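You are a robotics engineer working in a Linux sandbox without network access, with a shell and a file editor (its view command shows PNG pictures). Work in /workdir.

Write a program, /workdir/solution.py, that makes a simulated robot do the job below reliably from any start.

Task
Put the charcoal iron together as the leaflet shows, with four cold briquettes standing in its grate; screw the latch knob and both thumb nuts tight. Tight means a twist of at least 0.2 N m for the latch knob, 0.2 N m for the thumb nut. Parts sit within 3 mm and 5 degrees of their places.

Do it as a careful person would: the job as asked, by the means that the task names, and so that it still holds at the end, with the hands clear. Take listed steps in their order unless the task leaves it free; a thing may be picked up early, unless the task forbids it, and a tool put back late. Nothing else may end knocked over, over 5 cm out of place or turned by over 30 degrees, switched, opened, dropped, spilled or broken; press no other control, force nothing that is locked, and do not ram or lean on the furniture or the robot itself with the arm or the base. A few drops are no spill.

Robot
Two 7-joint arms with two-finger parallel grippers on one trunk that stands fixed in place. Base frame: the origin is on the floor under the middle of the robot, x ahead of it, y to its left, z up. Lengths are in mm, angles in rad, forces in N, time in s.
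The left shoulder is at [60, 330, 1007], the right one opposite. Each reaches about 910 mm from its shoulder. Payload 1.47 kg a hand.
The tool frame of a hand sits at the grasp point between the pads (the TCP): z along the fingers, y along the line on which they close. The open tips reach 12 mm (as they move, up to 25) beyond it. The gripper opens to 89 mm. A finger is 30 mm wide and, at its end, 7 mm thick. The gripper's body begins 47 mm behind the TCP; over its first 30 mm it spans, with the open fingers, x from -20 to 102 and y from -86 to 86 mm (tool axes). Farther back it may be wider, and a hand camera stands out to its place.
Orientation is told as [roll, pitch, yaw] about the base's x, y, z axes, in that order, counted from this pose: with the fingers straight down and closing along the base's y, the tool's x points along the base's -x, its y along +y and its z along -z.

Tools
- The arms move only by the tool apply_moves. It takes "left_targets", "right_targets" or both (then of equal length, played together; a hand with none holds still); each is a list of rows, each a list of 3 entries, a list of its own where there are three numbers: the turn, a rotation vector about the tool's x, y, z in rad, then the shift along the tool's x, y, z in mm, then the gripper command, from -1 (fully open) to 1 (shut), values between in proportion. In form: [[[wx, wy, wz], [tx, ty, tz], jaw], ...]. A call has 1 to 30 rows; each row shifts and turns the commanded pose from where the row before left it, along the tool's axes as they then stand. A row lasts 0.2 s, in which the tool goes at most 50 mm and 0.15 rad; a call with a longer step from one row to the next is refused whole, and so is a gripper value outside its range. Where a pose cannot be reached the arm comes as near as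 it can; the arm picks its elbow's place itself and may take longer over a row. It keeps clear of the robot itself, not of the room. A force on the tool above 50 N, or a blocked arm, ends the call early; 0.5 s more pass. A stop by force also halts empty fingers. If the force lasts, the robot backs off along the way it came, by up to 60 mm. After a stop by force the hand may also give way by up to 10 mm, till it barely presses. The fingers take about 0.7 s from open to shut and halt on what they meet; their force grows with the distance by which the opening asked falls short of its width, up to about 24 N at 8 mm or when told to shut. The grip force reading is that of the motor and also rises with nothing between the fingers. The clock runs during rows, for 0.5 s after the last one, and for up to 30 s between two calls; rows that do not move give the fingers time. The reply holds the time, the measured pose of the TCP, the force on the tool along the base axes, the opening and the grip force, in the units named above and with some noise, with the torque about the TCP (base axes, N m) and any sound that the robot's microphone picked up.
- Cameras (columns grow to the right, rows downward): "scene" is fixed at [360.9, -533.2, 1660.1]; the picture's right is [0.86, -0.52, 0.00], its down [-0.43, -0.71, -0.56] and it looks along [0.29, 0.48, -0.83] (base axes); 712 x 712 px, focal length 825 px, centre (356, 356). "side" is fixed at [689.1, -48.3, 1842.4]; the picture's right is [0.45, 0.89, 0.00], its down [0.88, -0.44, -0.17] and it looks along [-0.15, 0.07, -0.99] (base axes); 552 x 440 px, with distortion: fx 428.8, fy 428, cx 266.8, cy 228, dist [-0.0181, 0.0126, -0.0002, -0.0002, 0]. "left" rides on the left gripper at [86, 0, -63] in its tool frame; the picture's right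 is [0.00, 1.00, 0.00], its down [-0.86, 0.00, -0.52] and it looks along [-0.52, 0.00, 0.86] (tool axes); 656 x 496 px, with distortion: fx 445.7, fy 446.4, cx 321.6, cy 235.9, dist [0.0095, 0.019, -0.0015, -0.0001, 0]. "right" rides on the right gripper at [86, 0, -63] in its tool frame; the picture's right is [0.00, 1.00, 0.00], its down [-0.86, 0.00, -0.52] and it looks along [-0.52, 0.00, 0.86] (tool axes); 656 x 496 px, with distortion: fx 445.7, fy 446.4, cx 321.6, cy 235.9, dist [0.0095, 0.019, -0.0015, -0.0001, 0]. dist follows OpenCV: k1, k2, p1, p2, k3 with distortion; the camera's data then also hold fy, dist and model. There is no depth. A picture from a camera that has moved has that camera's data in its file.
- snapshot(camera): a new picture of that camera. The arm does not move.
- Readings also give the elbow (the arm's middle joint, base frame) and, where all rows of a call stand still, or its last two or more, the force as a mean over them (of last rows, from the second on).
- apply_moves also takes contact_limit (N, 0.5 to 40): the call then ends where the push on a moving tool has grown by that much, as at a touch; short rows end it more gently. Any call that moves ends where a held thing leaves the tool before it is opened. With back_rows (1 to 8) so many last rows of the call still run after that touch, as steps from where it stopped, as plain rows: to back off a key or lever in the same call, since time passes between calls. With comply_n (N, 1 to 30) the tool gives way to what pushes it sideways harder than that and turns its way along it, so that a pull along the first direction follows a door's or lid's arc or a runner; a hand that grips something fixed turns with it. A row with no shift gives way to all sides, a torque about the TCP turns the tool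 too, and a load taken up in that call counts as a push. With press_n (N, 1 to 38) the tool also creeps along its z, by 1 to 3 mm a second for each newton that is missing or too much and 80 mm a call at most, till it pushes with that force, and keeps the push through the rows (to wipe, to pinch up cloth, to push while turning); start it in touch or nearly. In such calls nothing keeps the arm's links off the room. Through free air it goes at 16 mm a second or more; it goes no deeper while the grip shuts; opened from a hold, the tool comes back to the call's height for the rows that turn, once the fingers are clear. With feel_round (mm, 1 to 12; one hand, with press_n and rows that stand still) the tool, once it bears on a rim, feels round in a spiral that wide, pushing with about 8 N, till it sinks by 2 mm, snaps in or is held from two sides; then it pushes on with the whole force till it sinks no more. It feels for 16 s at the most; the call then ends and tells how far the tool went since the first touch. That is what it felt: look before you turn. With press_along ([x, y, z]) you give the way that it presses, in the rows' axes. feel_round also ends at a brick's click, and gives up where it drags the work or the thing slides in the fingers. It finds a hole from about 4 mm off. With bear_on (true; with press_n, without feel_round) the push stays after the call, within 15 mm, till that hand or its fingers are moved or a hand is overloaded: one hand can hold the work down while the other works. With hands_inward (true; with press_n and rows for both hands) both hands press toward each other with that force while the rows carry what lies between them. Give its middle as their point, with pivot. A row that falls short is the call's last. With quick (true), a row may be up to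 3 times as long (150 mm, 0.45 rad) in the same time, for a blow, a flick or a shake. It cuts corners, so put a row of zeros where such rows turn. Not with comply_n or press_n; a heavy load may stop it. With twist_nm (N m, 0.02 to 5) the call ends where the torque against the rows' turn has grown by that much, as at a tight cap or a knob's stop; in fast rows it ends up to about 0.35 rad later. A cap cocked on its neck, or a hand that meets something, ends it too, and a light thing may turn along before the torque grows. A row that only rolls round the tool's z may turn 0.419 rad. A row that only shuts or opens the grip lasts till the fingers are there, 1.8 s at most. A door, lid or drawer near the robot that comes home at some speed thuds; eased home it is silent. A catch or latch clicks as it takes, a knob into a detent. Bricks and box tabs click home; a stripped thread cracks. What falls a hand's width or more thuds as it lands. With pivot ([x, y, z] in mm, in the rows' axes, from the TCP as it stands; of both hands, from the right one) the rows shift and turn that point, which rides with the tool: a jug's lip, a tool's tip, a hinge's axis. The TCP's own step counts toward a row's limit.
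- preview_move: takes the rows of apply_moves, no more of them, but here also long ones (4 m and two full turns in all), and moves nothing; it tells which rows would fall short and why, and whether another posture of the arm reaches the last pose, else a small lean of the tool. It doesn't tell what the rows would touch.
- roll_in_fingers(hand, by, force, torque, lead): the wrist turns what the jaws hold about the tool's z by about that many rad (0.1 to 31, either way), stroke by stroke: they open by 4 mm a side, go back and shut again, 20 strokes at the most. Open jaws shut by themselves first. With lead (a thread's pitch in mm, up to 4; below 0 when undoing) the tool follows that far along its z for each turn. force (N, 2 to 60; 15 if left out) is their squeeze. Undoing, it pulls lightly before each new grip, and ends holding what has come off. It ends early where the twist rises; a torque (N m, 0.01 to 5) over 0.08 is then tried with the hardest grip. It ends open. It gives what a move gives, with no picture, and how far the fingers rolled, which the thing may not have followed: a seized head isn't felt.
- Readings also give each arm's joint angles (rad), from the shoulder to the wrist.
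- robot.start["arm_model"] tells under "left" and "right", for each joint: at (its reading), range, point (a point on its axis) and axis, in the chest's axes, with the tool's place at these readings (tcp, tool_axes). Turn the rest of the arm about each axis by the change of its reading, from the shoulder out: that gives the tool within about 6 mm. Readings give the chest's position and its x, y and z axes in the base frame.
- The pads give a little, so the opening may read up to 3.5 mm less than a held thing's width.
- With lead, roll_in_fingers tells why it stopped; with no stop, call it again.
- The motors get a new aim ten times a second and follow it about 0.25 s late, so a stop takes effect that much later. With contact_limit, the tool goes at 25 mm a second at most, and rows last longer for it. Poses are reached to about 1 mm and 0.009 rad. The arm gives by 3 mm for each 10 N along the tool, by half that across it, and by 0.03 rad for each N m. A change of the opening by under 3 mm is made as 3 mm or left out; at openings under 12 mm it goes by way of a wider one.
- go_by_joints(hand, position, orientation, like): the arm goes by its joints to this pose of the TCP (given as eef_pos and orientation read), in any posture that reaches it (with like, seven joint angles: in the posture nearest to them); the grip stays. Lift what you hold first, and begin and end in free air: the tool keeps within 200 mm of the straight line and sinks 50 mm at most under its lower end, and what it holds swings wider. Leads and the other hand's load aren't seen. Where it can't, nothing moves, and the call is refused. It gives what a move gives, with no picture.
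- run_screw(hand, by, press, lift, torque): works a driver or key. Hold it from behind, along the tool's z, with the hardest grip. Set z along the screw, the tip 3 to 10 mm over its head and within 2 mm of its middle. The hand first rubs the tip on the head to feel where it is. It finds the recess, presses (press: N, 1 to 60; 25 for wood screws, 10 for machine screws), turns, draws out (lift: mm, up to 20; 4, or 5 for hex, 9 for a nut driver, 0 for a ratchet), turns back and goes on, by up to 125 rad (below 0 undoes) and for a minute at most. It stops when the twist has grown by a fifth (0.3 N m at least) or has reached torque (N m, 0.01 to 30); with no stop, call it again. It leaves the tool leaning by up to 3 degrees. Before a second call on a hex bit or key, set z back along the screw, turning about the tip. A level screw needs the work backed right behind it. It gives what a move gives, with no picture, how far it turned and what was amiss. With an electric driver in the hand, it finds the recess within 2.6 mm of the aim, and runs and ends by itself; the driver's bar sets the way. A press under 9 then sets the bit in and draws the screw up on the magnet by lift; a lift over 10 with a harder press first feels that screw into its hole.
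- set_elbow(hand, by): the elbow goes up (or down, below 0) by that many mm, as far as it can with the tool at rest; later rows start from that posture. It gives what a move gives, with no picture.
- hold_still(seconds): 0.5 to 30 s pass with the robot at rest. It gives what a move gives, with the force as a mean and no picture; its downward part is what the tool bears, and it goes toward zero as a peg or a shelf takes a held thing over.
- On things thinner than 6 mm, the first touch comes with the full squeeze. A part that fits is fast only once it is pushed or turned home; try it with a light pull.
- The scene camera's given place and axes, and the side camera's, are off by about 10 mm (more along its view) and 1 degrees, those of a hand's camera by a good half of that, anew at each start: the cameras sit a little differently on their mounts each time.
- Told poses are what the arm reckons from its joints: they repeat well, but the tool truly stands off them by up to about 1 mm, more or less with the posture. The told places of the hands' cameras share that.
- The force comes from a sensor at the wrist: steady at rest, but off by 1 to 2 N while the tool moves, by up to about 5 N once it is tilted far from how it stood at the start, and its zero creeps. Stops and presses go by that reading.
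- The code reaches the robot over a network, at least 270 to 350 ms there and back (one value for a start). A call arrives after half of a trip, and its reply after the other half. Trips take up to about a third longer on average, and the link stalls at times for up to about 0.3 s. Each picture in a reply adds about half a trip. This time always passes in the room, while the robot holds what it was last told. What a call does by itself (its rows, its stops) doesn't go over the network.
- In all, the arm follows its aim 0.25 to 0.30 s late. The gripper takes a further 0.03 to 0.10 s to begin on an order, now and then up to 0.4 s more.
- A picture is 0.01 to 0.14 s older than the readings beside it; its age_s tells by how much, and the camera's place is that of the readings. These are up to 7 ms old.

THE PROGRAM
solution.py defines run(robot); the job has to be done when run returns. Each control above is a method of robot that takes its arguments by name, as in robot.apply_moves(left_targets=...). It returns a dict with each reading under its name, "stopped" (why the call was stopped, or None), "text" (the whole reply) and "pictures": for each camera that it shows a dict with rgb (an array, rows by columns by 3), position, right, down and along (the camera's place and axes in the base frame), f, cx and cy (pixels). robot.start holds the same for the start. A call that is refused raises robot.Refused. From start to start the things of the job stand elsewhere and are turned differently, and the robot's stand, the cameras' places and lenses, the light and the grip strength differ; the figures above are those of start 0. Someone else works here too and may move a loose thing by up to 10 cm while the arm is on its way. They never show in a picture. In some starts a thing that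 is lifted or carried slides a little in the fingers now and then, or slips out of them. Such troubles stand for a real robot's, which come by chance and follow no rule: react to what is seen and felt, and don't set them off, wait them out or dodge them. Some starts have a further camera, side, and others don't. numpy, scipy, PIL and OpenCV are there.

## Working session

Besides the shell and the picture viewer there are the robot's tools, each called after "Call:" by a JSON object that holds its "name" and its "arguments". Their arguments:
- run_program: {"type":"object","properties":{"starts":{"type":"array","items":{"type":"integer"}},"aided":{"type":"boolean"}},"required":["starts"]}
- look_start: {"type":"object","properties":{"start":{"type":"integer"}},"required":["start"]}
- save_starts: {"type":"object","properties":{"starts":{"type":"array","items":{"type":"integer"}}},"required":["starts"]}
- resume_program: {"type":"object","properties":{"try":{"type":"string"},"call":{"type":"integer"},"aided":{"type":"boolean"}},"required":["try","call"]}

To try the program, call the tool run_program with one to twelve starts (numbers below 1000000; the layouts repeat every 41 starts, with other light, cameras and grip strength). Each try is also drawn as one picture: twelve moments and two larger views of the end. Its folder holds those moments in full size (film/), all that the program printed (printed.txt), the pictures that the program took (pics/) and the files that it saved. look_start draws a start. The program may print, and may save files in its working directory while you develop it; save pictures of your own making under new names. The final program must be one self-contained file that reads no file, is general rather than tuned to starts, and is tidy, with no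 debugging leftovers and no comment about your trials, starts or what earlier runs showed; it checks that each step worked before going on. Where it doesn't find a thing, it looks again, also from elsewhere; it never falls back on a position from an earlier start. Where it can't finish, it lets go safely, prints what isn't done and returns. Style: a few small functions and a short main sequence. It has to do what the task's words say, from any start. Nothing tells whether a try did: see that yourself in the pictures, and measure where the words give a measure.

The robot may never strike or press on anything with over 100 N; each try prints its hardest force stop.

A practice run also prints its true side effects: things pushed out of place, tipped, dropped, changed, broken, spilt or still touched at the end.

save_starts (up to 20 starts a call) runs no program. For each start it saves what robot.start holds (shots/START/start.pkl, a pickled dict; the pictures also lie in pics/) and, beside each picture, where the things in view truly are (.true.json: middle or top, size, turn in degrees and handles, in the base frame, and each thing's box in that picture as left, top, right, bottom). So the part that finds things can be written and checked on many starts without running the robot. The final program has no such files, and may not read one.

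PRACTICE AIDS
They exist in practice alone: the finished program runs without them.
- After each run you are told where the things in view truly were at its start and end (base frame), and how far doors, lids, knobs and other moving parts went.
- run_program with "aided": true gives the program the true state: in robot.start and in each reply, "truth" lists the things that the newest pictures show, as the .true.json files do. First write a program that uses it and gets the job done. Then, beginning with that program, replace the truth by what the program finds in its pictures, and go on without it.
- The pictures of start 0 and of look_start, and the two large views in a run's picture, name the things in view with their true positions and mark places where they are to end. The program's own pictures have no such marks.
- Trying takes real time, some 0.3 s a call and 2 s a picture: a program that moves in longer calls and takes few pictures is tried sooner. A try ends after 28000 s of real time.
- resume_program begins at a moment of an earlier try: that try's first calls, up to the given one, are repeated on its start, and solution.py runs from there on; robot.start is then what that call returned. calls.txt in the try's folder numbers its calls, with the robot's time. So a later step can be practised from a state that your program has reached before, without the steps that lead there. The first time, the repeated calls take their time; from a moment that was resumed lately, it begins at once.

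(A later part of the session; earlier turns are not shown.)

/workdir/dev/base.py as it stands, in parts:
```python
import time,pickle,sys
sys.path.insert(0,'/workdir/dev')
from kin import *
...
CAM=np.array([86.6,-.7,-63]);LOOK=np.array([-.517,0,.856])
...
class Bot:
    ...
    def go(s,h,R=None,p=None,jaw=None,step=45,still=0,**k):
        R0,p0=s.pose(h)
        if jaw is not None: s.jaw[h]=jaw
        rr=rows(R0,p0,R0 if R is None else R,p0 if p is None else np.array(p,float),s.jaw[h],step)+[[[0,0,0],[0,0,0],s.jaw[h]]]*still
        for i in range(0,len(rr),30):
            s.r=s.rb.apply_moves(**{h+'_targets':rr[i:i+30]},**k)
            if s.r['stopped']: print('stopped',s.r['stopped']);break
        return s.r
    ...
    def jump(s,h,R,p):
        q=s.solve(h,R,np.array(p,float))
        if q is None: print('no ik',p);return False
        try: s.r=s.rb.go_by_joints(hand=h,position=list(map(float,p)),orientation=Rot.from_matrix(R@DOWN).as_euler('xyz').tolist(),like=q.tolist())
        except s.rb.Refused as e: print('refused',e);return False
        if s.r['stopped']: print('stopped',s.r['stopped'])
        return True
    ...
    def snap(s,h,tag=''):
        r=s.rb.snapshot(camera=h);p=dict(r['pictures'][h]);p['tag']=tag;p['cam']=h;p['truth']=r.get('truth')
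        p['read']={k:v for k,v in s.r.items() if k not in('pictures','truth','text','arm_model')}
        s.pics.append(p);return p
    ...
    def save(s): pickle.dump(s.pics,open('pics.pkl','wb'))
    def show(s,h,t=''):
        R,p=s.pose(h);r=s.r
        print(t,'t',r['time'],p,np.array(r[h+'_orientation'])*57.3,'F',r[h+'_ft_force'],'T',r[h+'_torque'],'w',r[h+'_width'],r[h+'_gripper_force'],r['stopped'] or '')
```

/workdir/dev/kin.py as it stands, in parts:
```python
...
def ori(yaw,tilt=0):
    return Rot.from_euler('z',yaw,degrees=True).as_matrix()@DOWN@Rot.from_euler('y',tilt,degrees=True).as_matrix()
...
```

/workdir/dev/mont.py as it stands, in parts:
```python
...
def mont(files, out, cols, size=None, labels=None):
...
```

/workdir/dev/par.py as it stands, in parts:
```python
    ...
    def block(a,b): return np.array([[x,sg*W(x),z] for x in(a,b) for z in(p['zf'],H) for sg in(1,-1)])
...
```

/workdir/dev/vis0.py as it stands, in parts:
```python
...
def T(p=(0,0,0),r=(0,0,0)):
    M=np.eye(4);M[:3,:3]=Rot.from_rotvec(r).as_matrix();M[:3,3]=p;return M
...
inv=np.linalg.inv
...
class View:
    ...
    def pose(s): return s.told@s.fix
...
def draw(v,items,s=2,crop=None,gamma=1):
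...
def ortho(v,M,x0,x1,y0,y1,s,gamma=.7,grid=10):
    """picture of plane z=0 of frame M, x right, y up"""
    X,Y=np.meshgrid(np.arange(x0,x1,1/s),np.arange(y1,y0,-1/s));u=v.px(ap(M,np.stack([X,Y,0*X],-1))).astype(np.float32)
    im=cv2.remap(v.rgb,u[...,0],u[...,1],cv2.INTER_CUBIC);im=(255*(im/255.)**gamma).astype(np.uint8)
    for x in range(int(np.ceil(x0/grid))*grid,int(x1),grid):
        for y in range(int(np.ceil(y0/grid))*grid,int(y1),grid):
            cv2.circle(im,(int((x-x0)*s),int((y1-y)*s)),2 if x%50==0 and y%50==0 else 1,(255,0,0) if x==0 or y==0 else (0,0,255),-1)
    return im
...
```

View /workdir/view/m1.png

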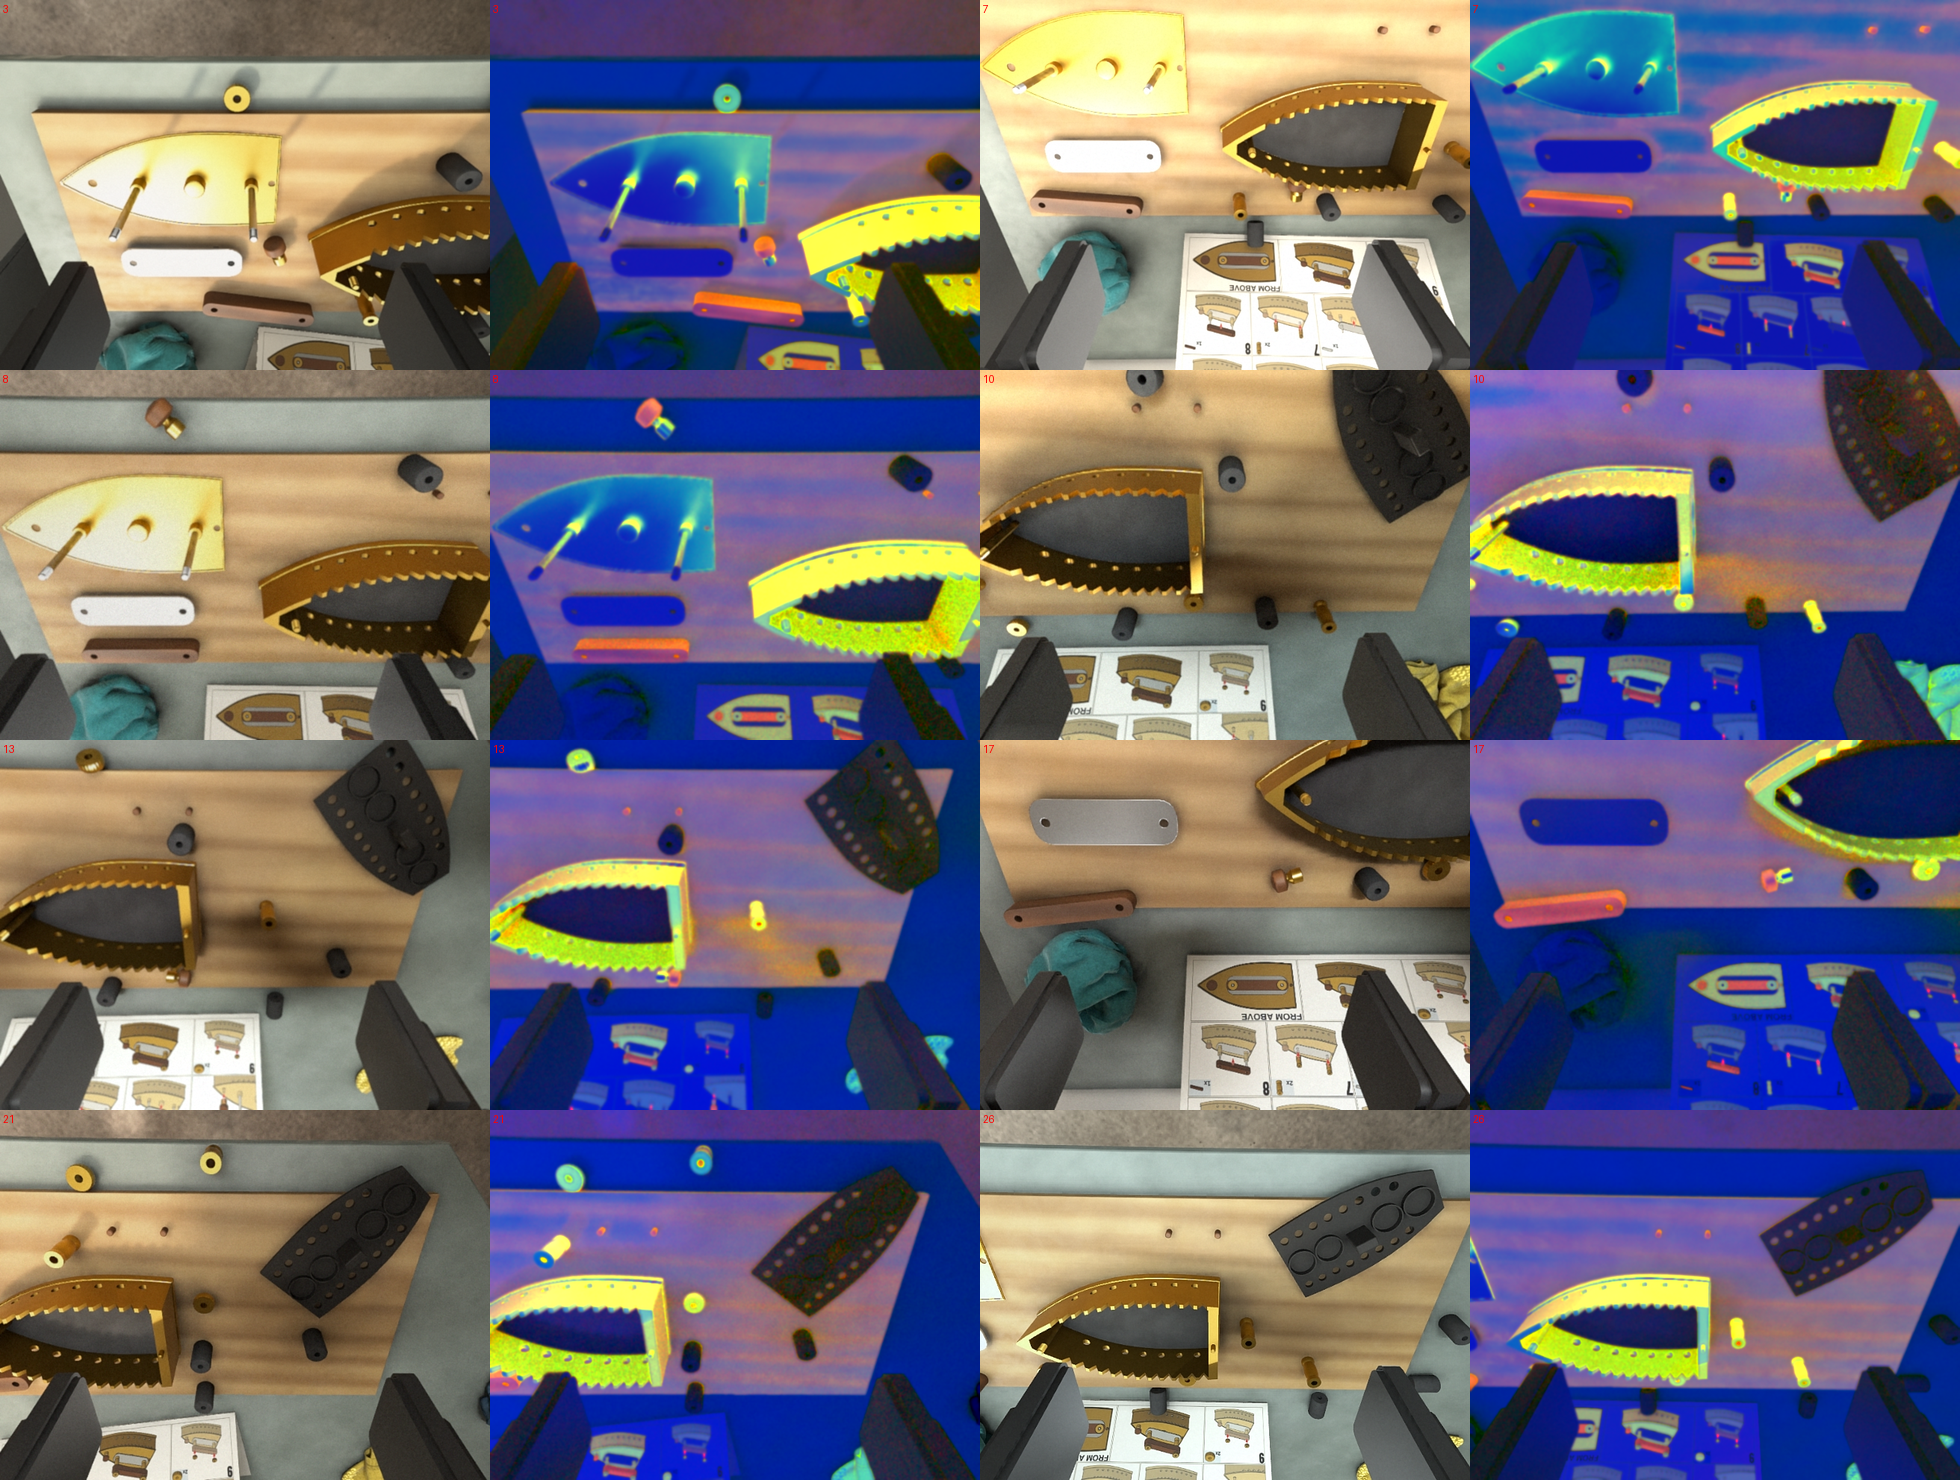

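```bash
cd /workdir; cat > solution.py <<'EOF'
import sys; sys.path.insert(0,'/workdir/dev')
from base import *
def run(robot):
    b=Bot(robot)
    R=ori(90,-59);cam=np.array([450,-200,1040]);b.jump('right',R,cam-R@CAM)
    for yaw in(180,90):
        b.jump('left',ori(yaw),[450,130,960])
        for w in(89,50,28,12,0):
            b.go('left',jaw=1-2*w/88.8 if w<89 else -1,still=4);b.show('left',w)
            b.snap('right',f'{yaw} {w}')
            if yaw==180: b.snap('left',f'own {w}')
    b.jump('left',ori(180),[450,330,1000]);b.jump('right',ori(180),[450,-250,950])
    for w in(89,50,28,12,0):
        b.go('right',jaw=1-2*w/88.8 if w<89 else -1,still=4);b.snap('right',f'own {w}')
    b.save()
    def rep(t):
        b.r=robot.hold_still(seconds=.5);b.show('right',t)
    rep('start')
    for i in range(6):
        b.r=robot.apply_moves(right_targets=[[[0,0,0],[10,0,0],1]]);b.show('right','  now');rep('x10')
    for i in range(8):
        b.r=robot.apply_moves(right_targets=[[[0,0,0],[0,.3,0],1]]);rep('y.3')
    for i in range(3):
        b.r=robot.apply_moves(right_targets=[[[0,0,0],[0,0,10],1]]*3+[[[0,0,0],[0,0,0],1]]*2);b.show('right','  now');rep('z30')
    b.r=robot.apply_moves(right_targets=[[[0,0,0],[0,0,20],1]]*6,contact_limit=3);b.show('right','touch');print(b.r['text'][-300:]);rep('after')
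    b.r=robot.apply_moves(right_targets=[[[0,0,0],[0,0,-10],1]]);rep('up10')
    b.r=robot.apply_moves(right_targets=[[[0,0,0],[0,0,1],1]]*14,contact_limit=2);b.show('right','touch');rep('after')
    b.r=robot.apply_moves(right_targets=[[[0,0,0],[0,0,-10],1]]);rep('up10')
    b.r=robot.apply_moves(right_targets=[[[0,0,0],[0,0,1],1]]*2,press_n=10);b.show('right','press');print(b.r['text'][-200:]);rep('after')
    b.r=robot.apply_moves(right_targets=[[[0,0,0],[0,0,-10],1]]);rep('up10')
EOF
sed -i 's/\[450,-250,950\]/[500,-120,950]/' solution.py
```

```text
(no output)
```

Call:
{"name": "run_program", "arguments": {"starts": [0]}}

```text
start 0: the program ran to its end; ended at 120 s after 87 calls; force stops 0; side effects: none; picture: runs/006_start0/film.png
truly, at the start (base frame, mm): fire grate middle [506.0, 302.0, 775.0], turned 103.0 degrees; charcoal briquette middle [618.0, 243.0, 772.0], turned 149.0 degrees; charcoal briquette middle [768.0, 395.0, 772.0], turned 73.0 degrees; charcoal briquette middle [801.0, 179.0, 754.0], turned 92.0 degrees; charcoal briquette middle [720.0, 273.0, 772.0], turned 32.0 degrees; iron lid middle [535.0, -295.0, 801.0], turned -90.0 degrees; heat shield middle [655.0, -290.0, 762.0], turned -90.0 degrees; handle pillar middle [422.0, -98.0, 750.0], turned 92.0 degrees; handle pillar middle [740.0, -146.0, 774.0], turned -37.0 degrees; wooden handle middle [739.0, -33.0, 763.0], turned -82.0 degrees; latch knob middle [457.0, -54.0, 766.0], turned 163.0 degrees; thumb nut middle [429.0, -166.0, 747.0], turned 135.0 degrees; thumb nut middle [460.0, 28.0, 759.0], turned -17.0 degrees; charcoal iron middle [615.0, 2.0, 794.0], turned -90.0 degrees; iron parts board middle [610.0, 0.0, 752.0], turned -90.0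 degrees
truly, at the end (base frame, mm): fire grate middle [506.0, 302.0, 775.0], turned 103.0 degrees; charcoal briquette middle [618.0, 243.0, 772.0], turned 149.0 degrees; charcoal briquette middle [768.0, 395.0, 772.0], turned 73.0 degrees; charcoal briquette middle [801.0, 179.0, 754.0], turned 92.0 degrees; charcoal briquette middle [720.0, 273.0, 772.0], turned 32.0 degrees; iron lid middle [535.0, -295.0, 801.0], turned -90.0 degrees; heat shield middle [655.0, -290.0, 762.0], turned -90.0 degrees; handle pillar middle [422.0, -98.0, 750.0], turned 92.0 degrees; handle pillar middle [740.0, -146.0, 774.0], turned -37.0 degrees; wooden handle middle [739.0, -33.0, 763.0], turned -82.0 degrees; latch knob middle [457.0, -50.0, 766.0], turned 89.0 degrees; thumb nut middle [429.0, -166.0, 747.0], turned 135.0 degrees; thumb nut middle [460.0, 28.0, 759.0], turned -17.0 degrees; iron parts board middle [610.0, 0.0, 752.0], turned -90.0 degrees; charcoal iron middle [615.0, 2.0, 794.0], turned -90.0 degrees; iron leaflet middle [945.0, -15.0, 873.0], turned -86.0 degrees
.0 19.1 
  now t 92.6 [ 560.  -122.6  919.9] [ -0.11  -0.11 179.81] F [0.0, -0.2, 0.1] T [0.04, 0.0, -0.01] w 0.0 19.3 
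z30 t 93.8 [ 560.  -122.5  920. ] [ -0.11  -0.11 179.81] F [0.1, -0.2, 0.0] T [0.04, 0.01, -0.01] w 0.0 19.6 
  now t 95.7 [ 559.9 -122.2  889.9] [ -0.11  -0.11 179.81] F [0.2, 0.0, 0.0] T [0.0, 0.04, 0.0] w 0.0 19.2 
z30 t 97.0 [ 560.  -122.2  890.1] [ -0.11  -0.11 179.81] F [0.2, -0.1, -0.1] T [0.01, 0.03, 0.0] w 0.0 19.4 
  now t 98.8 [ 559.7 -122.5  860. ] [ -0.11  -0.11 179.92] F [0.1, -0.1, 0.3] T [0.02, 0.01, -0.01] w 0.0 19.6 
z30 t 100.1 [ 559.8 -122.5  860.2] [ -0.11  -0.11 179.92] F [0.1, -0.1, 0.2] T [0.02, 0.01, 0.0] w 0.0 19.6 
touch t 104.6 [ 560.2 -122.6  776.2] [ -0.11  -0.11 179.92] F [-0.1, 0.0, 0.9] T [-0.01, -0.01, -0.01] w 0.0 19.2 stopped in row 5 (right hand): the force on the tool changed by as much as was asked; the commanded pose now lies on the row's line, as far along as the tool got
bout the tool's z of: [3.316, -4.014]
chest position: [-0.0, -0.0, 1007.0]
chest axes: [[1.0, 0.0, 0.0], [0.0, 1.0, 0.0], [0.0, 0.0, 1.0]]
stopped in row 5 (right hand): the force on the tool changed by as much as was asked; the commanded pose now lies on the row's line, as far along as the tool got
after t 105.9 [ 560.2 -122.6  776.2] [ -0.11  -0.11 179.92] F [0.1, 0.0, 0.3] T [0.01, 0.0, -0.01] w 0.0 19.6 
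up10 t 108.2 [ 559.9 -122.5  785.9] [ -0.11  -0.11 179.92] F [0.4, -0.1, 0.0] T [0.02, 0.06, 0.0] w 0.0 19.2 
touch t 111.4 [ 560.4 -122.7  776.4] [ -0.11  -0.11 179.92] F [0.0, -0.1, 0.3] T [0.03, 0.01, 0.0] w 0.0 19.7 stopped in row 12 (right hand): the force on the tool changed by as much as was asked; the commanded pose now lies on the row's line, as far along as the tool got
after t 112.7 [ 560.5 -122.7  776.4] [ -0.11  -0.11 179.92] F [0.0, -0.1, 0.0] T [0.03, 0.0, 0.0] w 0.0 19.0 
up10 t 115.0 [ 560.1 -122.6  786. ] [ -0.11  -0.11 179.92] F [0.3, -0.1, -0.1] T [0.02, 0.04, -0.01] w 0.0 20.0 
press t 116.3 [ 560.2 -122.6  776.2] [ -0.11   0.   179.92] F [0.0, -0.1, 1.1] T [0.02, -0.01, 0.01] w 0.0 19.8 
ght_elbow: [233.0, -256.0, 1238.2]
right joints allow a turn about the tool's z of: [3.316, -4.014]
chest position: [-0.0, -0.0, 1007.0]
chest axes: [[1.0, 0.0, 0.0], [0.0, 1.0, 0.0], [0.0, 0.0, 1.0]]
after t 117.6 [ 560.2 -122.7  776.2] [ -0.11   0.   179.92] F [0.5, 0.1, 0.9] T [0.01, -0.02, 0.0] w 0.0 19.3 
up10 t 119.9 [ 560.  -122.9  785.8] [ -0.11  -0.11 179.92] F [0.2, -0.1, -0.1] T [0.02, 0.03, -0.01] w 0.0 19.5
```

```bash
cd /workdir; cut -c1-200 runs/006_start0/printed.txt | head -50; python3 - <<'EOF'
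import pickle,sys; sys.path.insert(0,'dev')
from vis0 import *; from mont import mont; from kin import pose
P=pickle.load(open('runs/006_start0/pics.pkl','rb'))
F=pickle.load(open('dev/fix0.pkl','rb'))
out=[]
for p in P:
    if p['tag'] in('180 28','90 89','90 28','90 0'):
        v=View(p);v.fix=T((1.67,1.4,-4.97),np.radians([-.44,.08,-.25]))
        R,x=pose(p['read'],'left');M=np.eye(4);M[:3,3]=x
        M[:3,:3]=R@(np.array([[1,0,0],[0,0,-1],[0,1,0.]]).T@np.eye(3) if p['tag'][:2]=='18' else np.array([[0,1,0],[0,0,-1],[-1,0,0.]]).T)
        out.append(ortho(v,M,-110,130,-40,240,3.3))
mont(out,'view/m1.png',2)
EOF
```

```text
89 t 11.6 [449.5 129.8 960.2] [ -0.11   0.11 179.92] F [-0.2, 0.0, 0.3] T [0.01, -0.02, 0.0] w 88.8 0.1 
50 t 14.7 [449.5 129.8 960.2] [ -0.11   0.11 179.92] F [-0.2, 0.1, 0.3] T [-0.01, -0.03, 0.0] w 50.0 0.1 
28 t 17.8 [449.5 129.8 960.3] [ -0.11   0.11 179.92] F [-0.1, 0.0, 0.3] T [0.0, -0.02, 0.0] w 28.0 0.1 
12 t 20.7 [449.5 129.8 960.3] [ -0.11   0.11 179.92] F [-0.2, 0.0, 0.3] T [0.0, -0.04, 0.0] w 12.0 0.0 
0 t 23.6 [449.5 129.8 960.3] [ -0.11   0.11 179.92] F [-0.2, 0.0, 0.3] T [0.01, -0.03, 0.0] w 0.0 19.6 
89 t 29.7 [449.9 130.  959.6] [-0.17  0.11 90.25] F [-0.2, 0.2, 0.2] T [-0.03, -0.03, 0.0] w 88.8 0.1 
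50 t 32.3 [449.9 130.  959.6] [-0.17  0.11 90.25] F [-0.2, 0.2, 0.2] T [-0.03, -0.02, 0.01] w 50.0 0.0 
28 t 34.8 [449.9 130.  959.6] [-0.17  0.   90.25] F [-0.2, 0.1, 0.2] T [-0.02, -0.03, 0.0] w 28.0 0.0 
12 t 37.3 [449.9 130.  959.6] [-0.17  0.   90.25] F [-0.2, 0.2, 0.1] T [-0.03, -0.03, 0.0] w 12.0 0.2 
0 t 39.7 [449.9 130.  959.6] [-0.17  0.11 90.25] F [-0.1, 0.2, 0.1] T [-0.04, -0.02, 0.0] w 0.0 19.7 
start t 58.3 [ 500.3 -120.2  949.6] [ -0.17  -0.11 179.81] F [0.1, 0.0, -0.1] T [0.0, 0.0, 0.0] w 0.0 19.5 
  now t 59.3 [ 509.5 -120.   949.7] [ -0.17  -0.11 179.81] F [0.1, 0.0, 0.0] T [0.01, -0.01, -0.01] w 0.0 19.6 
x10 t 60.6 [ 509.3 -120.   949.8] [ -0.17  -0.11 179.81] F [-0.1, -0.1, 0.2] T [0.03, -0.01, 0.0] w 0.0 19.7 
  now t 61.7 [ 519.5 -120.5  949.8] [ -0.11  -0.11 179.81] F [0.0, 0.0, 0.2] T [0.0, 0.0, -0.01] w 0.0 19.6 
x10 t 63.0 [ 519.3 -120.3  950. ] [ -0.11  -0.11 179.81] F [-0.1, -0.1, 0.2] T [0.01, -0.02, -0.01] w 0.0 19.8 
  now t 64.0 [ 529.9 -120.3  950.2] [ -0.17  -0.11 179.81] F [0.3, -0.1, -0.2] T [0.02, 0.03, 0.0] w 0.0 19.3 
x10 t 65.3 [ 529.5 -120.1  950. ] [ -0.11  -0.11 179.81] F [0.2, -0.1, -0.1] T [0.03, 0.02, -0.01] w 0.0 19.5 
  now t 66.3 [ 540.1 -120.   950.4] [ -0.17  -0.11 179.81] F [0.2, 0.0, 0.3] T [0.01, 0.03, -0.01] w 0.0 19.7 
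x10 t 67.6 [ 540.2 -120.   950. ] [ -0.11  -0.11 179.81] F [0.0, 0.1, 0.0] T [-0.01, 0.0, -0.02] w 0.0 19.6 
  now t 68.6 [ 550.3 -120.4  949.7] [ -0.11  -0.17 179.81] F [0.5, -0.1, -0.1] T [0.03, 0.07, 0.0] w 0.0 20.0 
x10 t 69.9 [ 550.2 -120.3  950. ] [ -0.11  -0.11 179.81] F [0.4, -0.1, 0.0] T [0.02, 0.06, 0.0] w 0.0 19.0 
  now t 70.9 [ 560.  -119.9  950.1] [ -0.11  -0.11 179.81] F [0.3, -0.2, 0.3] T [0.03, 0.04, -0.01] w 0.0 19.5 
x10 t 72.2 [ 560.2 -119.8  949.8] [ -0.11  -0.11 179.81] F [0.1, -0.1, 0.0] T [0.02, 0.0, -0.01] w 0.0 19.1 
y.3 t 74.5 [ 560.2 -119.8  949.8] [ -0.11  -0.11 179.81] F [0.0, -0.1, -0.1] T [0.02, -0.01, -0.01] w 0.0 20.0 
y.3 t 76.8 [ 560.2 -119.8  949.8] [ -0.11  -0.11 179.81] F [0.0, -0.1, 0.0] T [0.03, 0.0, -0.01] w 0.0 19.2 
y.3 t 79.1 [ 559.5 -120.7  949.7] [ -0.11  -0.11 179.81] F [0.1, -0.1, 0.1] T [0.02, 0.0, -0.01] w 0.0 19.1 
y.3 t 81.5 [ 559.5 -120.7  949.7] [ -0.11  -0.11 179.81] F [0.2, -0.2, 0.0] T [0.03, 0.02, -0.01] w 0.0 18.9 
y.3 t 83.8 [ 560.2 -121.6  949.7] [ -0.11  -0.11 179.81] F [0.3, 0.1, 0.0] T [-0.02, 0.04, 0.0] w 0.0 19.9 
y.3 t 86.1 [ 560.1 -121.6  949.7] [ -0.11  -0.11 179.81] F [0.2, -0.1, 0.0] T [0.0, 0.02, -0.01] w 0.0 19.1 
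y.3 t 88.4 [ 559.6 -122.1  949.6] [ -0.11  -0.11 179.81] F [0.3, 0.1, 0.0] T [-0.02, 0.04, 0.0] w 0.0 19.7 
y.3 t 90.7 [ 559.6 -122.1  949.7] [ -0.11  -0.11 179.81] F [0.3, 0.1, 0.0] T [-0.02, 0.05, -0.01] w 0.0 19.1 
  now t 92.6 [ 560.  -122.6  919.9] [ -0.11  -0.11 179.81] F [0.0, -0.2, 0.1] T [0.04, 0.0, -0.01] w 0.0 19.3 
z30 t 93.8 [ 560.  -122.5  920. ] [ -0.11  -0.11 179.81] F [0.1, -0.2, 0.0] T [0.04, 0.01, -0.01] w 0.0 19.6 
  now t 95.7 [ 559.9 -122.2  889.9] [ -0.11  -0.11 179.81] F [0.2, 0.0, 0.0] T [0.0, 0.04, 0.0] w 0.0 19.2 
z30 t 97.0 [ 560.  -122.2  890.1] [ -0.11  -0.11 179.81] F [0.2, -0.1, -0.1] T [0.01, 0.03, 0.0] w 0.0 19.4 
  now t 98.8 [ 559.7 -122.5  860. ] [ -0.11  -0.11 179.92] F [0.1, -0.1, 0.3] T [0.02, 0.01, -0.01] w 0.0 19.6 
z30 t 100.1 [ 559.8 -122.5  860.2] [ -0.11  -0.11 179.92] F [0.1, -0.1, 0.2] T [0.02, 0.01, 0.0] w 0.0 19.6 
touch t 104.6 [ 560.2 -122.6  776.2] [ -0.11  -0.11 179.92] F [-0.1, 0.0, 0.9] T [-0.01, -0.01, -0.01] w 0.0 19.2 stopped in row 5 (right hand): the force on the tool changed by as much as was asked; 
bout the tool's z of: [3.316, -4.014]
chest position: [-0.0, -0.0, 1007.0]
chest axes: [[1.0, 0.0, 0.0], [0.0, 1.0, 0.0], [0.0, 0.0, 1.0]]
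stopped in row 5 (right hand): the force on the tool changed by as much as was asked; the commanded pose now lies on the row's line, as far along as the tool got
after t 105.9 [ 560.2 -122.6  776.2] [ -0.11  -0.11 179.92] F [0.1, 0.0, 0.3] T [0.01, 0.0, -0.01] w 0.0 19.6 
up10 t 108.2 [ 559.9 -122.5  785.9] [ -0.11  -0.11 179.92] F [0.4, -0.1, 0.0] T [0.02, 0.06, 0.0] w 0.0 19.2 
touch t 111.4 [ 560.4 -122.7  776.4] [ -0.11  -0.11 179.92] F [0.0, -0.1, 0.3] T [0.03, 0.01, 0.0] w 0.0 19.7 stopped in row 12 (right hand): the force on the tool changed by as much as was asked; the
after t 112.7 [ 560.5 -122.7  776.4] [ -0.11  -0.11 179.92] F [0.0, -0.1, 0.0] T [0.03, 0.0, 0.0] w 0.0 19.0 
up10 t 115.0 [ 560.1 -122.6  786. ] [ -0.11  -0.11 179.92] F [0.3, -0.1, -0.1] T [0.02, 0.04, -0.01] w 0.0 20.0 
press t 116.3 [ 560.2 -122.6  776.2] [ -0.11   0.   179.92] F [0.0, -0.1, 1.1] T [0.02, -0.01, 0.01] w 0.0 19.8 
ght_elbow: [233.0, -256.0, 1238.2]
right joints allow a turn about the tool's z of: [3.316, -4.014]
```

View /workdir/view/m1.png

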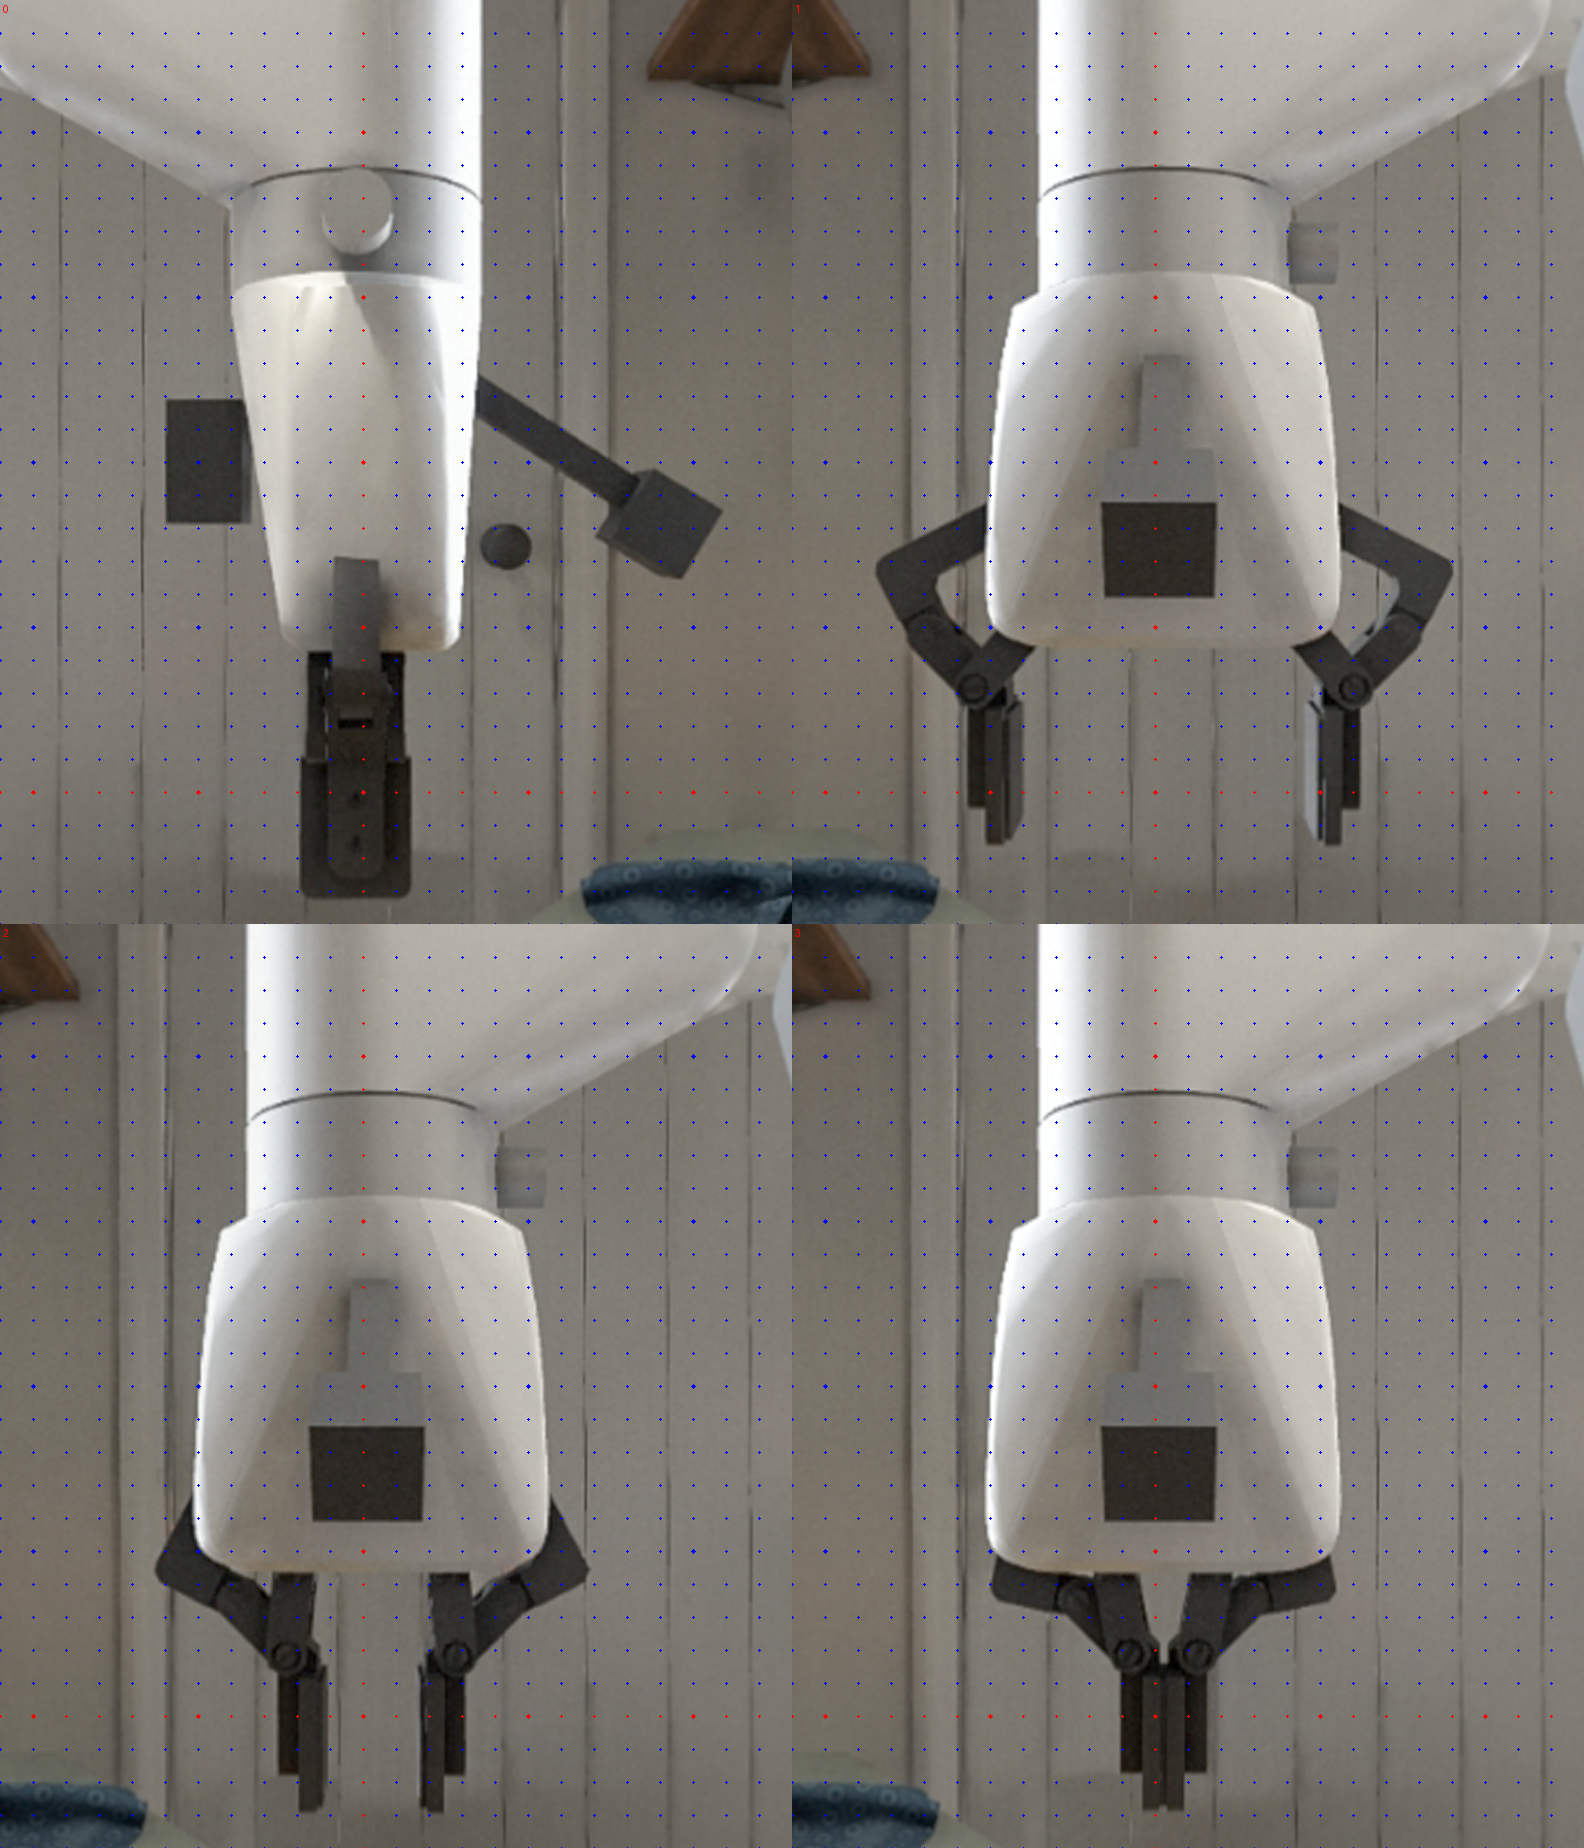

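```bash
cd /workdir
mkdir -p dev/src; cat > dev/src/1_geometry.py <<'EOF'
"""Assembles the charcoal iron in the order of its leaflet.

Poses are 4 x 4 matrices in the base frame, lengths are in mm. Every part has a model made of
convex solids, which is fitted to the edges in the hand cameras' pictures and also serves to
plan grasps and paths that touch nothing else.
"""
import itertools
from functools import lru_cache

import cv2
import numpy as np
from numpy.linalg import inv, norm
from scipy.interpolate import CubicSpline
from scipy.spatial import ConvexHull
from scipy.spatial.transform import Rotation


class Setback(Exception):
    """A step did not work and may be tried again."""


# ---------------------------------------------------------------- geometry

def pose(shift=(0, 0, 0), turn=(0, 0, 0)):
    matrix = np.eye(4)
    matrix[:3, :3] = Rotation.from_rotvec(turn).as_matrix()
    matrix[:3, 3] = shift
    return matrix


def at(x=0.0, y=0.0, z=0.0):
    return pose((x, y, z))


def spun(axis, degrees):
    return pose(turn=np.eye(3)["xyz".index(axis)] * np.radians(degrees))


def vector(matrix):
    """Shift and rotation vector of a pose."""
    return np.r_[matrix[:3, 3], Rotation.from_matrix(matrix[:3, :3]).as_rotvec()]


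def moved(matrix, points):
    return points @ matrix[:3, :3].T + matrix[:3, 3]


def lean(matrix):
    """Degrees between a pose's z axis and the vertical."""
    return np.degrees(np.arccos(np.clip(matrix[2, 2], -1, 1)))


def heading(matrix):
    return np.degrees(np.arctan2(matrix[1, 0], matrix[0, 0]))


def ramp(value, low, high):
    return np.clip((value - low) / (high - low), 0, 1)


def circle(radius, x=0.0, y=0.0, corners=24):
    angle = np.arange(corners) * 2 * np.pi / corners
    return np.c_[x + radius * np.cos(angle), y + radius * np.sin(angle)]


def prism(outline, bottom, top):
    return np.array([(x, y, z) for x, y in outline for z in (bottom, top)])


def box(x0, x1, y0, y1, z0, z1):
    return np.array(list(itertools.product((x0, x1), (y0, y1), (z0, z1))), float)


def lathe(profile, x=0.0):
    return np.array([(*point, z) for radius, z in profile for point in circle(radius, x)])


def rounded(length, width, radius):
    return np.concatenate([circle(radius, a * (length / 2 - radius), b * (width / 2 - radius))
                           for a in (1, -1) for b in (1, -1)])


def boat(stations, half_widths):
    x = np.linspace(stations[0], stations[-1], 20)
    y = CubicSpline(stations, half_widths)(x)
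    return np.r_[np.c_[x, y], np.c_[x, -y]]


BRASS, DARK, BROWN, STEEL, WOOD = range(5)
EDGE = np.dtype([("point", float, 3), ("along", float, 3), ("faces", float, (2, 3)),
                 ("length", float), ("colour", int), ("solid", int)])


class Shape:
    """Convex solids as (colour, corners), with round holes as (radius, x, y, z, facing)."""

    def __init__(self, solids, holes=(), spacing=3.0):
        hulls = [ConvexHull(corners) for _, corners in solids]
        planes = [np.unique(hull.equations.round(4), axis=0) for hull in hulls]
        self.planes = np.concatenate(planes)
        self.first = np.cumsum([0] + [len(p) for p in planes[:-1]])
        self.colours = np.array([colour for colour, _ in solids])
        self.corners = np.concatenate([hull.points[hull.vertices] for hull in hulls])
        self.middle = (self.corners.min(0) + self.corners.max(0)) / 2
        self.radius = norm(self.corners - self.middle, axis=1).max()
        edges = np.array([(*edge, self.colours[k], k) for k, hull in enumerate(hulls)
                          for edge in self._hull_edges(hull, spacing)], EDGE)
        rims = [((x + radius * c, y + radius * s, z), (-s, c, 0), [(0, 0, facing)] * 2, radius / 2, 0, -1)
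                for radius, x, y, z, facing in holes for c, s in circle(1, corners=12)]
        self.edges = np.r_[edges[~self._seams(edges)], np.array(rims, EDGE)]

    @staticmethod
    def _hull_edges(hull, spacing):
        for face, neighbours in enumerate(hull.neighbors):
            for k, other in enumerate(neighbours):
                normals = hull.equations[[face, other], :3]
                if other > face and normals[0] @ normals[1] < 0.99999:
                    a, b = hull.points[np.delete(hull.simplices[face], k)]
                    length = norm(b - a)
                    count = max(1, round(length / spacing))
                    for i in range(count):
                        yield a + (b - a) * (i + 0.5) / count, (b - a) / length, normals, length / count

    def _seams(self, edges):
        """Which edges only mark where one solid runs on into another."""
        across = edges["faces"][:, 0] - edges["faces"][:, 1]
        across *= 0.3 / norm(across, axis=1, keepdims=True)
        inside = edges["point"] - 0.05 * edges["faces"].sum(1)
        foreign = np.arange(len(self.first)) != edges["solid"][:, None]
        return (((self.gaps(inside + across) < 0) | (self.gaps(inside - across) < 0)) & foreign).any(1)

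    def gaps(self, points):
        """How far each point lies outside each solid, below 0 when inside."""
        return np.maximum.reduceat(points @ self.planes[:, :3].T + self.planes[:, 3], self.first, 1)

    def entries(self, eye, points, swell=-0.03):
        """Where the ray from the eye (0) to each point (1) enters each solid; inf for a miss."""
        near = self.planes[:, :3] @ eye + self.planes[:, 3] - swell
        far = points @ self.planes[:, :3].T + self.planes[:, 3] - swell
        crossing = near / (near - far + 1e-12)
        enter = np.maximum.reduceat(np.where(far < near, crossing, 0), self.first, 1)
        leave = np.minimum.reduceat(np.where(far < near, 9, crossing), self.first, 1)
        return np.where(enter < leave, enter, np.inf)

    def seen_from(self, eye):
        """The edges that show from a point, and which of them are outlines."""
        edges = self.edges
        front = np.einsum("nij,nj->ni", edges["faces"], eye - edges["point"]) > 0
        sharp = (edges["faces"][:, 0] * edges["faces"][:, 1]).sum(1) < 0.75
        outline = front[:, 0] != front[:, 1]
        shown = outline | (front[:, 0] & (sharp | (edges["solid"] < 0)))
        shown[shown] = self.entries(eye, edges["point"][shown]).min(1) > 0.997
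        return edges[shown], outline[shown]

EOF
cat > dev/src/3_vision.py <<'EOF'

# ---------------------------------------------------------------- fitting models to pictures

def colour_maps(rgb):
    """Contrast channels, and how much each pixel looks like each material."""
    smooth = cv2.GaussianBlur(rgb.astype(np.float32), (0, 0), 0.9)
    red, green, blue = np.log(smooth + 14).transpose(2, 0, 1)
    redness, yellowness = red - green, green - blue
    dimness = np.percentile(green, 80) - green
    glare = ramp(smooth[..., 1], 232, 246) * ramp(redness, 0.06, 0.03)
    brass = np.maximum(ramp(yellowness - 0.9 * redness, 0.25, 0.4), 0.8 * glare)
    dark = ramp(dimness, 0.55, 0.9) * ramp(yellowness, 0.36, 0.22)
    brown = ramp(redness - 0.55 * yellowness, 0.06, 0.13) * ramp(redness, 0.13, 0.2)
    steel = ramp(yellowness, 0.14, 0.07) * ramp(redness, -0.08, -0.04) * (1 - dark)
    wood = ramp(yellowness, 0.14, 0.22) * (1 - brass) * (1 - brown) * (1 - dark)
    contrast = np.dstack([(smooth.mean(2) / 255) ** 0.7, 1.5 * redness, 0.7 * yellowness])
    return contrast.astype(np.float32), np.stack([brass, dark, brown, steel, wood]).astype(np.float32)


def sample(image, pixels):
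    pixels = pixels.astype(np.float32)
    return cv2.remap(image, pixels[..., 0], pixels[..., 1], cv2.INTER_LINEAR, borderMode=cv2.BORDER_REPLICATE)


class View:
    """One picture of a hand camera."""

    def __init__(self, arm, picture):
        self.arm, self.joints, self.width = arm, arm.joints, arm.width
        self.focal = np.array([picture["f"], picture.get("fy", picture["f"])])
        self.centre = np.array([picture["cx"], picture["cy"]])
        lens = np.c_[np.r_[np.diag(self.focal), [[0, 0]]], [*self.centre, 1]]
        rgb = cv2.undistort(picture["rgb"], lens, np.array(picture.get("dist", np.zeros(5)), float))
        self.size = np.array(rgb.shape[1::-1])
        self.contrast, self.materials = colour_maps(rgb)
        axes = np.c_[picture["right"], picture["down"], picture["along"]]
        self.told = pose(picture["position"], Rotation.from_matrix(axes).as_rotvec())
        self.update()

    def update(self):
        """Works the arm's present calibration into the poses of tool and camera."""
        self.tool = self.arm.correction(self.joints) @ self.told @ inv(CAMERA)
        self.pose = self.tool @ self.arm.camera()

    def project(self, local):
        return local[..., :2] / np.maximum(local[..., 2:], 1) * self.focal + self.centre

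    def shows(self, points, screens):
        """Which points lie in the picture, clear of the fingers and of (shape, pose) screens."""
        local = moved(inv(self.pose), points)
        pixels = self.project(local)
        shown = (local[:, 2] > 45) & (pixels > 9).all(1) & (pixels < self.size - 9).all(1)
        for shape, place in screens:
            back = inv(place)
            eye, rest = moved(back, self.pose[:3, 3]), moved(back, points[shown])
            ray = (rest - eye) / norm(rest - eye, axis=1, keepdims=True)
            close = norm(np.cross(ray, shape.middle - eye), axis=1) < shape.radius + 2
            entries = shape.entries(eye, rest[close], 0.7).min(1)
            shown[np.flatnonzero(shown)[close]] = (1 - entries) * norm(rest[close] - eye, axis=1) < 2.5
        return shown

    def contours(self, shape, place, screens):
        """Visible edges, their points as the camera has them, outward normals and lengths in pixels."""
        local = inv(self.pose) @ place
        edges, outline = shape.seen_from(inv(local)[:3, 3])
        shown = self.shows(moved(place, edges["point"]), screens)
        edges, outline = edges[shown], outline[shown]
        points = moved(local, edges["point"])
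        pixels = self.project(points)
        along = self.project(points + 0.1 * edges["along"] @ local[:3, :3].T) - pixels
        outward = self.project(points + 0.1 * edges["faces"].sum(1) @ local[:3, :3].T) - pixels
        scale = norm(along, axis=1) + 1e-9
        normals = np.c_[-along[:, 1], along[:, 0]] / scale[:, None]
        normals *= np.where((normals * outward).sum(1) < 0, -1, 1)[:, None]
        return np.where(outline, edges["colour"], -1), points, normals, 10 * scale * edges["length"]

    def responses(self, colours, pixels, normals, reach):
        """How much the picture looks like each edge at each pixel step along its normal."""
        lines = pixels[:, None] + normals[:, None] * np.arange(-reach - 3, reach + 4)[:, None]
        profile = sample(self.contrast, lines)
        strength = norm(profile[:, 4:-2] - profile[:, 2:-4], axis=2)
        fitting = np.full_like(strength, 0.55)
        for colour in set(colours) - {-1}:
            inside = sample(self.materials[colour], lines[colours == colour])
            fitting[colours == colour] = (0.3 + 0.7 * inside[:, :-6]) * (1 - 0.6 * inside[:, 6:])
        return strength, fitting

    def match(self, shape, place, screens, reach):
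        """For each visible edge: its point, normal, offset to the edge found, weight and length."""
        colours, points, normals, lengths = self.contours(shape, place, screens)
        if not len(points):
            return points, normals, lengths, lengths, lengths
        strength, fitting = self.responses(colours, self.project(points), normals, reach + 1)
        before, here, after = strength[:, :-2], strength[:, 1:-1], strength[:, 2:]
        steps = np.arange(-reach, reach + 1)
        merit = (here >= np.maximum(before, after)) * here / (here + 0.08) * fitting[:, 1:-1]
        best = np.arange(len(points)), (merit * np.exp(-0.5 * (steps / reach) ** 2)).argmax(1)
        bend = np.minimum(before[best] + after[best] - 2 * here[best], -1e-6)
        offsets = steps[best[1]] + np.clip(0.5 * (before[best] - after[best]) / bend, -0.5, 0.5)
        weights = ramp(here[best], 0.015, 0.06) * (merit[best] > 0) * ramp(fitting[:, 1:-1][best], 0, 0.6)
        return points, normals, offsets, weights, np.minimum(lengths, 12)

    def equations(self, shape, place, screens, reach):
        """Normal equations of the edge offsets for a small move of the shape in the camera's frame."""
        points, normals, offsets, weights, lengths = self.match(shape, place, screens, reach)
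        outward = (normals * (self.project(points) - self.centre)).sum(1)
        slope = np.c_[normals * self.focal, -outward] / points[:, 2:]
        rows = np.c_[slope, np.cross(points, slope)]
        weights = weights * lengths / 25 / (1 + (offsets / (0.3 * reach)) ** 2) * min(1, 4 / reach)
        return rows.T @ (rows * weights[:, None]), rows.T @ (weights * offsets)


def adjoint(matrix):
    """Carries a small move, as shift and turn, out of a pose's own frame."""
    turn = matrix[:3, :3]
    return np.block([[turn, np.cross(matrix[:3, 3], turn.T).T], [np.zeros((3, 3)), turn]])

EOF
cat > dev/src/2_models.py <<'EOF'

# ---------------------------------------------------------------- the parts and the hand

CAMERA = pose((86.7, -0.7, -62.8), np.radians((-24.42, -24.42, 87.53)))


def tip(width):
    """How far the finger tips reach beyond the TCP."""
    return np.sqrt(55 ** 2 - (width / 2 - 8.5) ** 2) - 29.7

EOF
cat > dev/build.py <<'EOF'
import glob
src=''.join(open(f).read() for f in sorted(glob.glob('/workdir/dev/src/*.py')))
open('/workdir/dev/sol.py','w').write(src.rstrip()+'\n')
EOF
python3 dev/build.py; cd dev; python3 - <<'EOF'
import pickle,numpy as np,cv2
from vis0 import *; from mont import mont; from kin import pose
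import sol
P=pickle.load(open('../runs/006_start0/pics.pkl','rb'))
out=[]
for p in P:
    if p['cam']=='right' and p['tag'] in('own 89','own 28','own 0','own 50'):
        v=View(p);fix=T((1.67,1.4,-4.97),np.radians([-.44,.08,-.25]));v.fix=fix
        w=p['read']['right_width'];t=sol.tip(w);tool=v.told@inv(sol.CAMERA)
        S=[]
        for s in(1,-1):
            S+=[box(-15,15,s*w/2,s*(w/2+6),t-40,t),box(-8,8,s*(w/2+6),s*(w/2+12.5),t-40,t-10)]
        im=draw(v,[(Shape(S,1.5),tool)],3,gamma=.5);out.append(im[3*260:,3*(0 if w>60 else 100):3*(330 if w>60 else 430)])
mont(out,'../view/m1.png',2)
EOF
```

```text
(no output)
```

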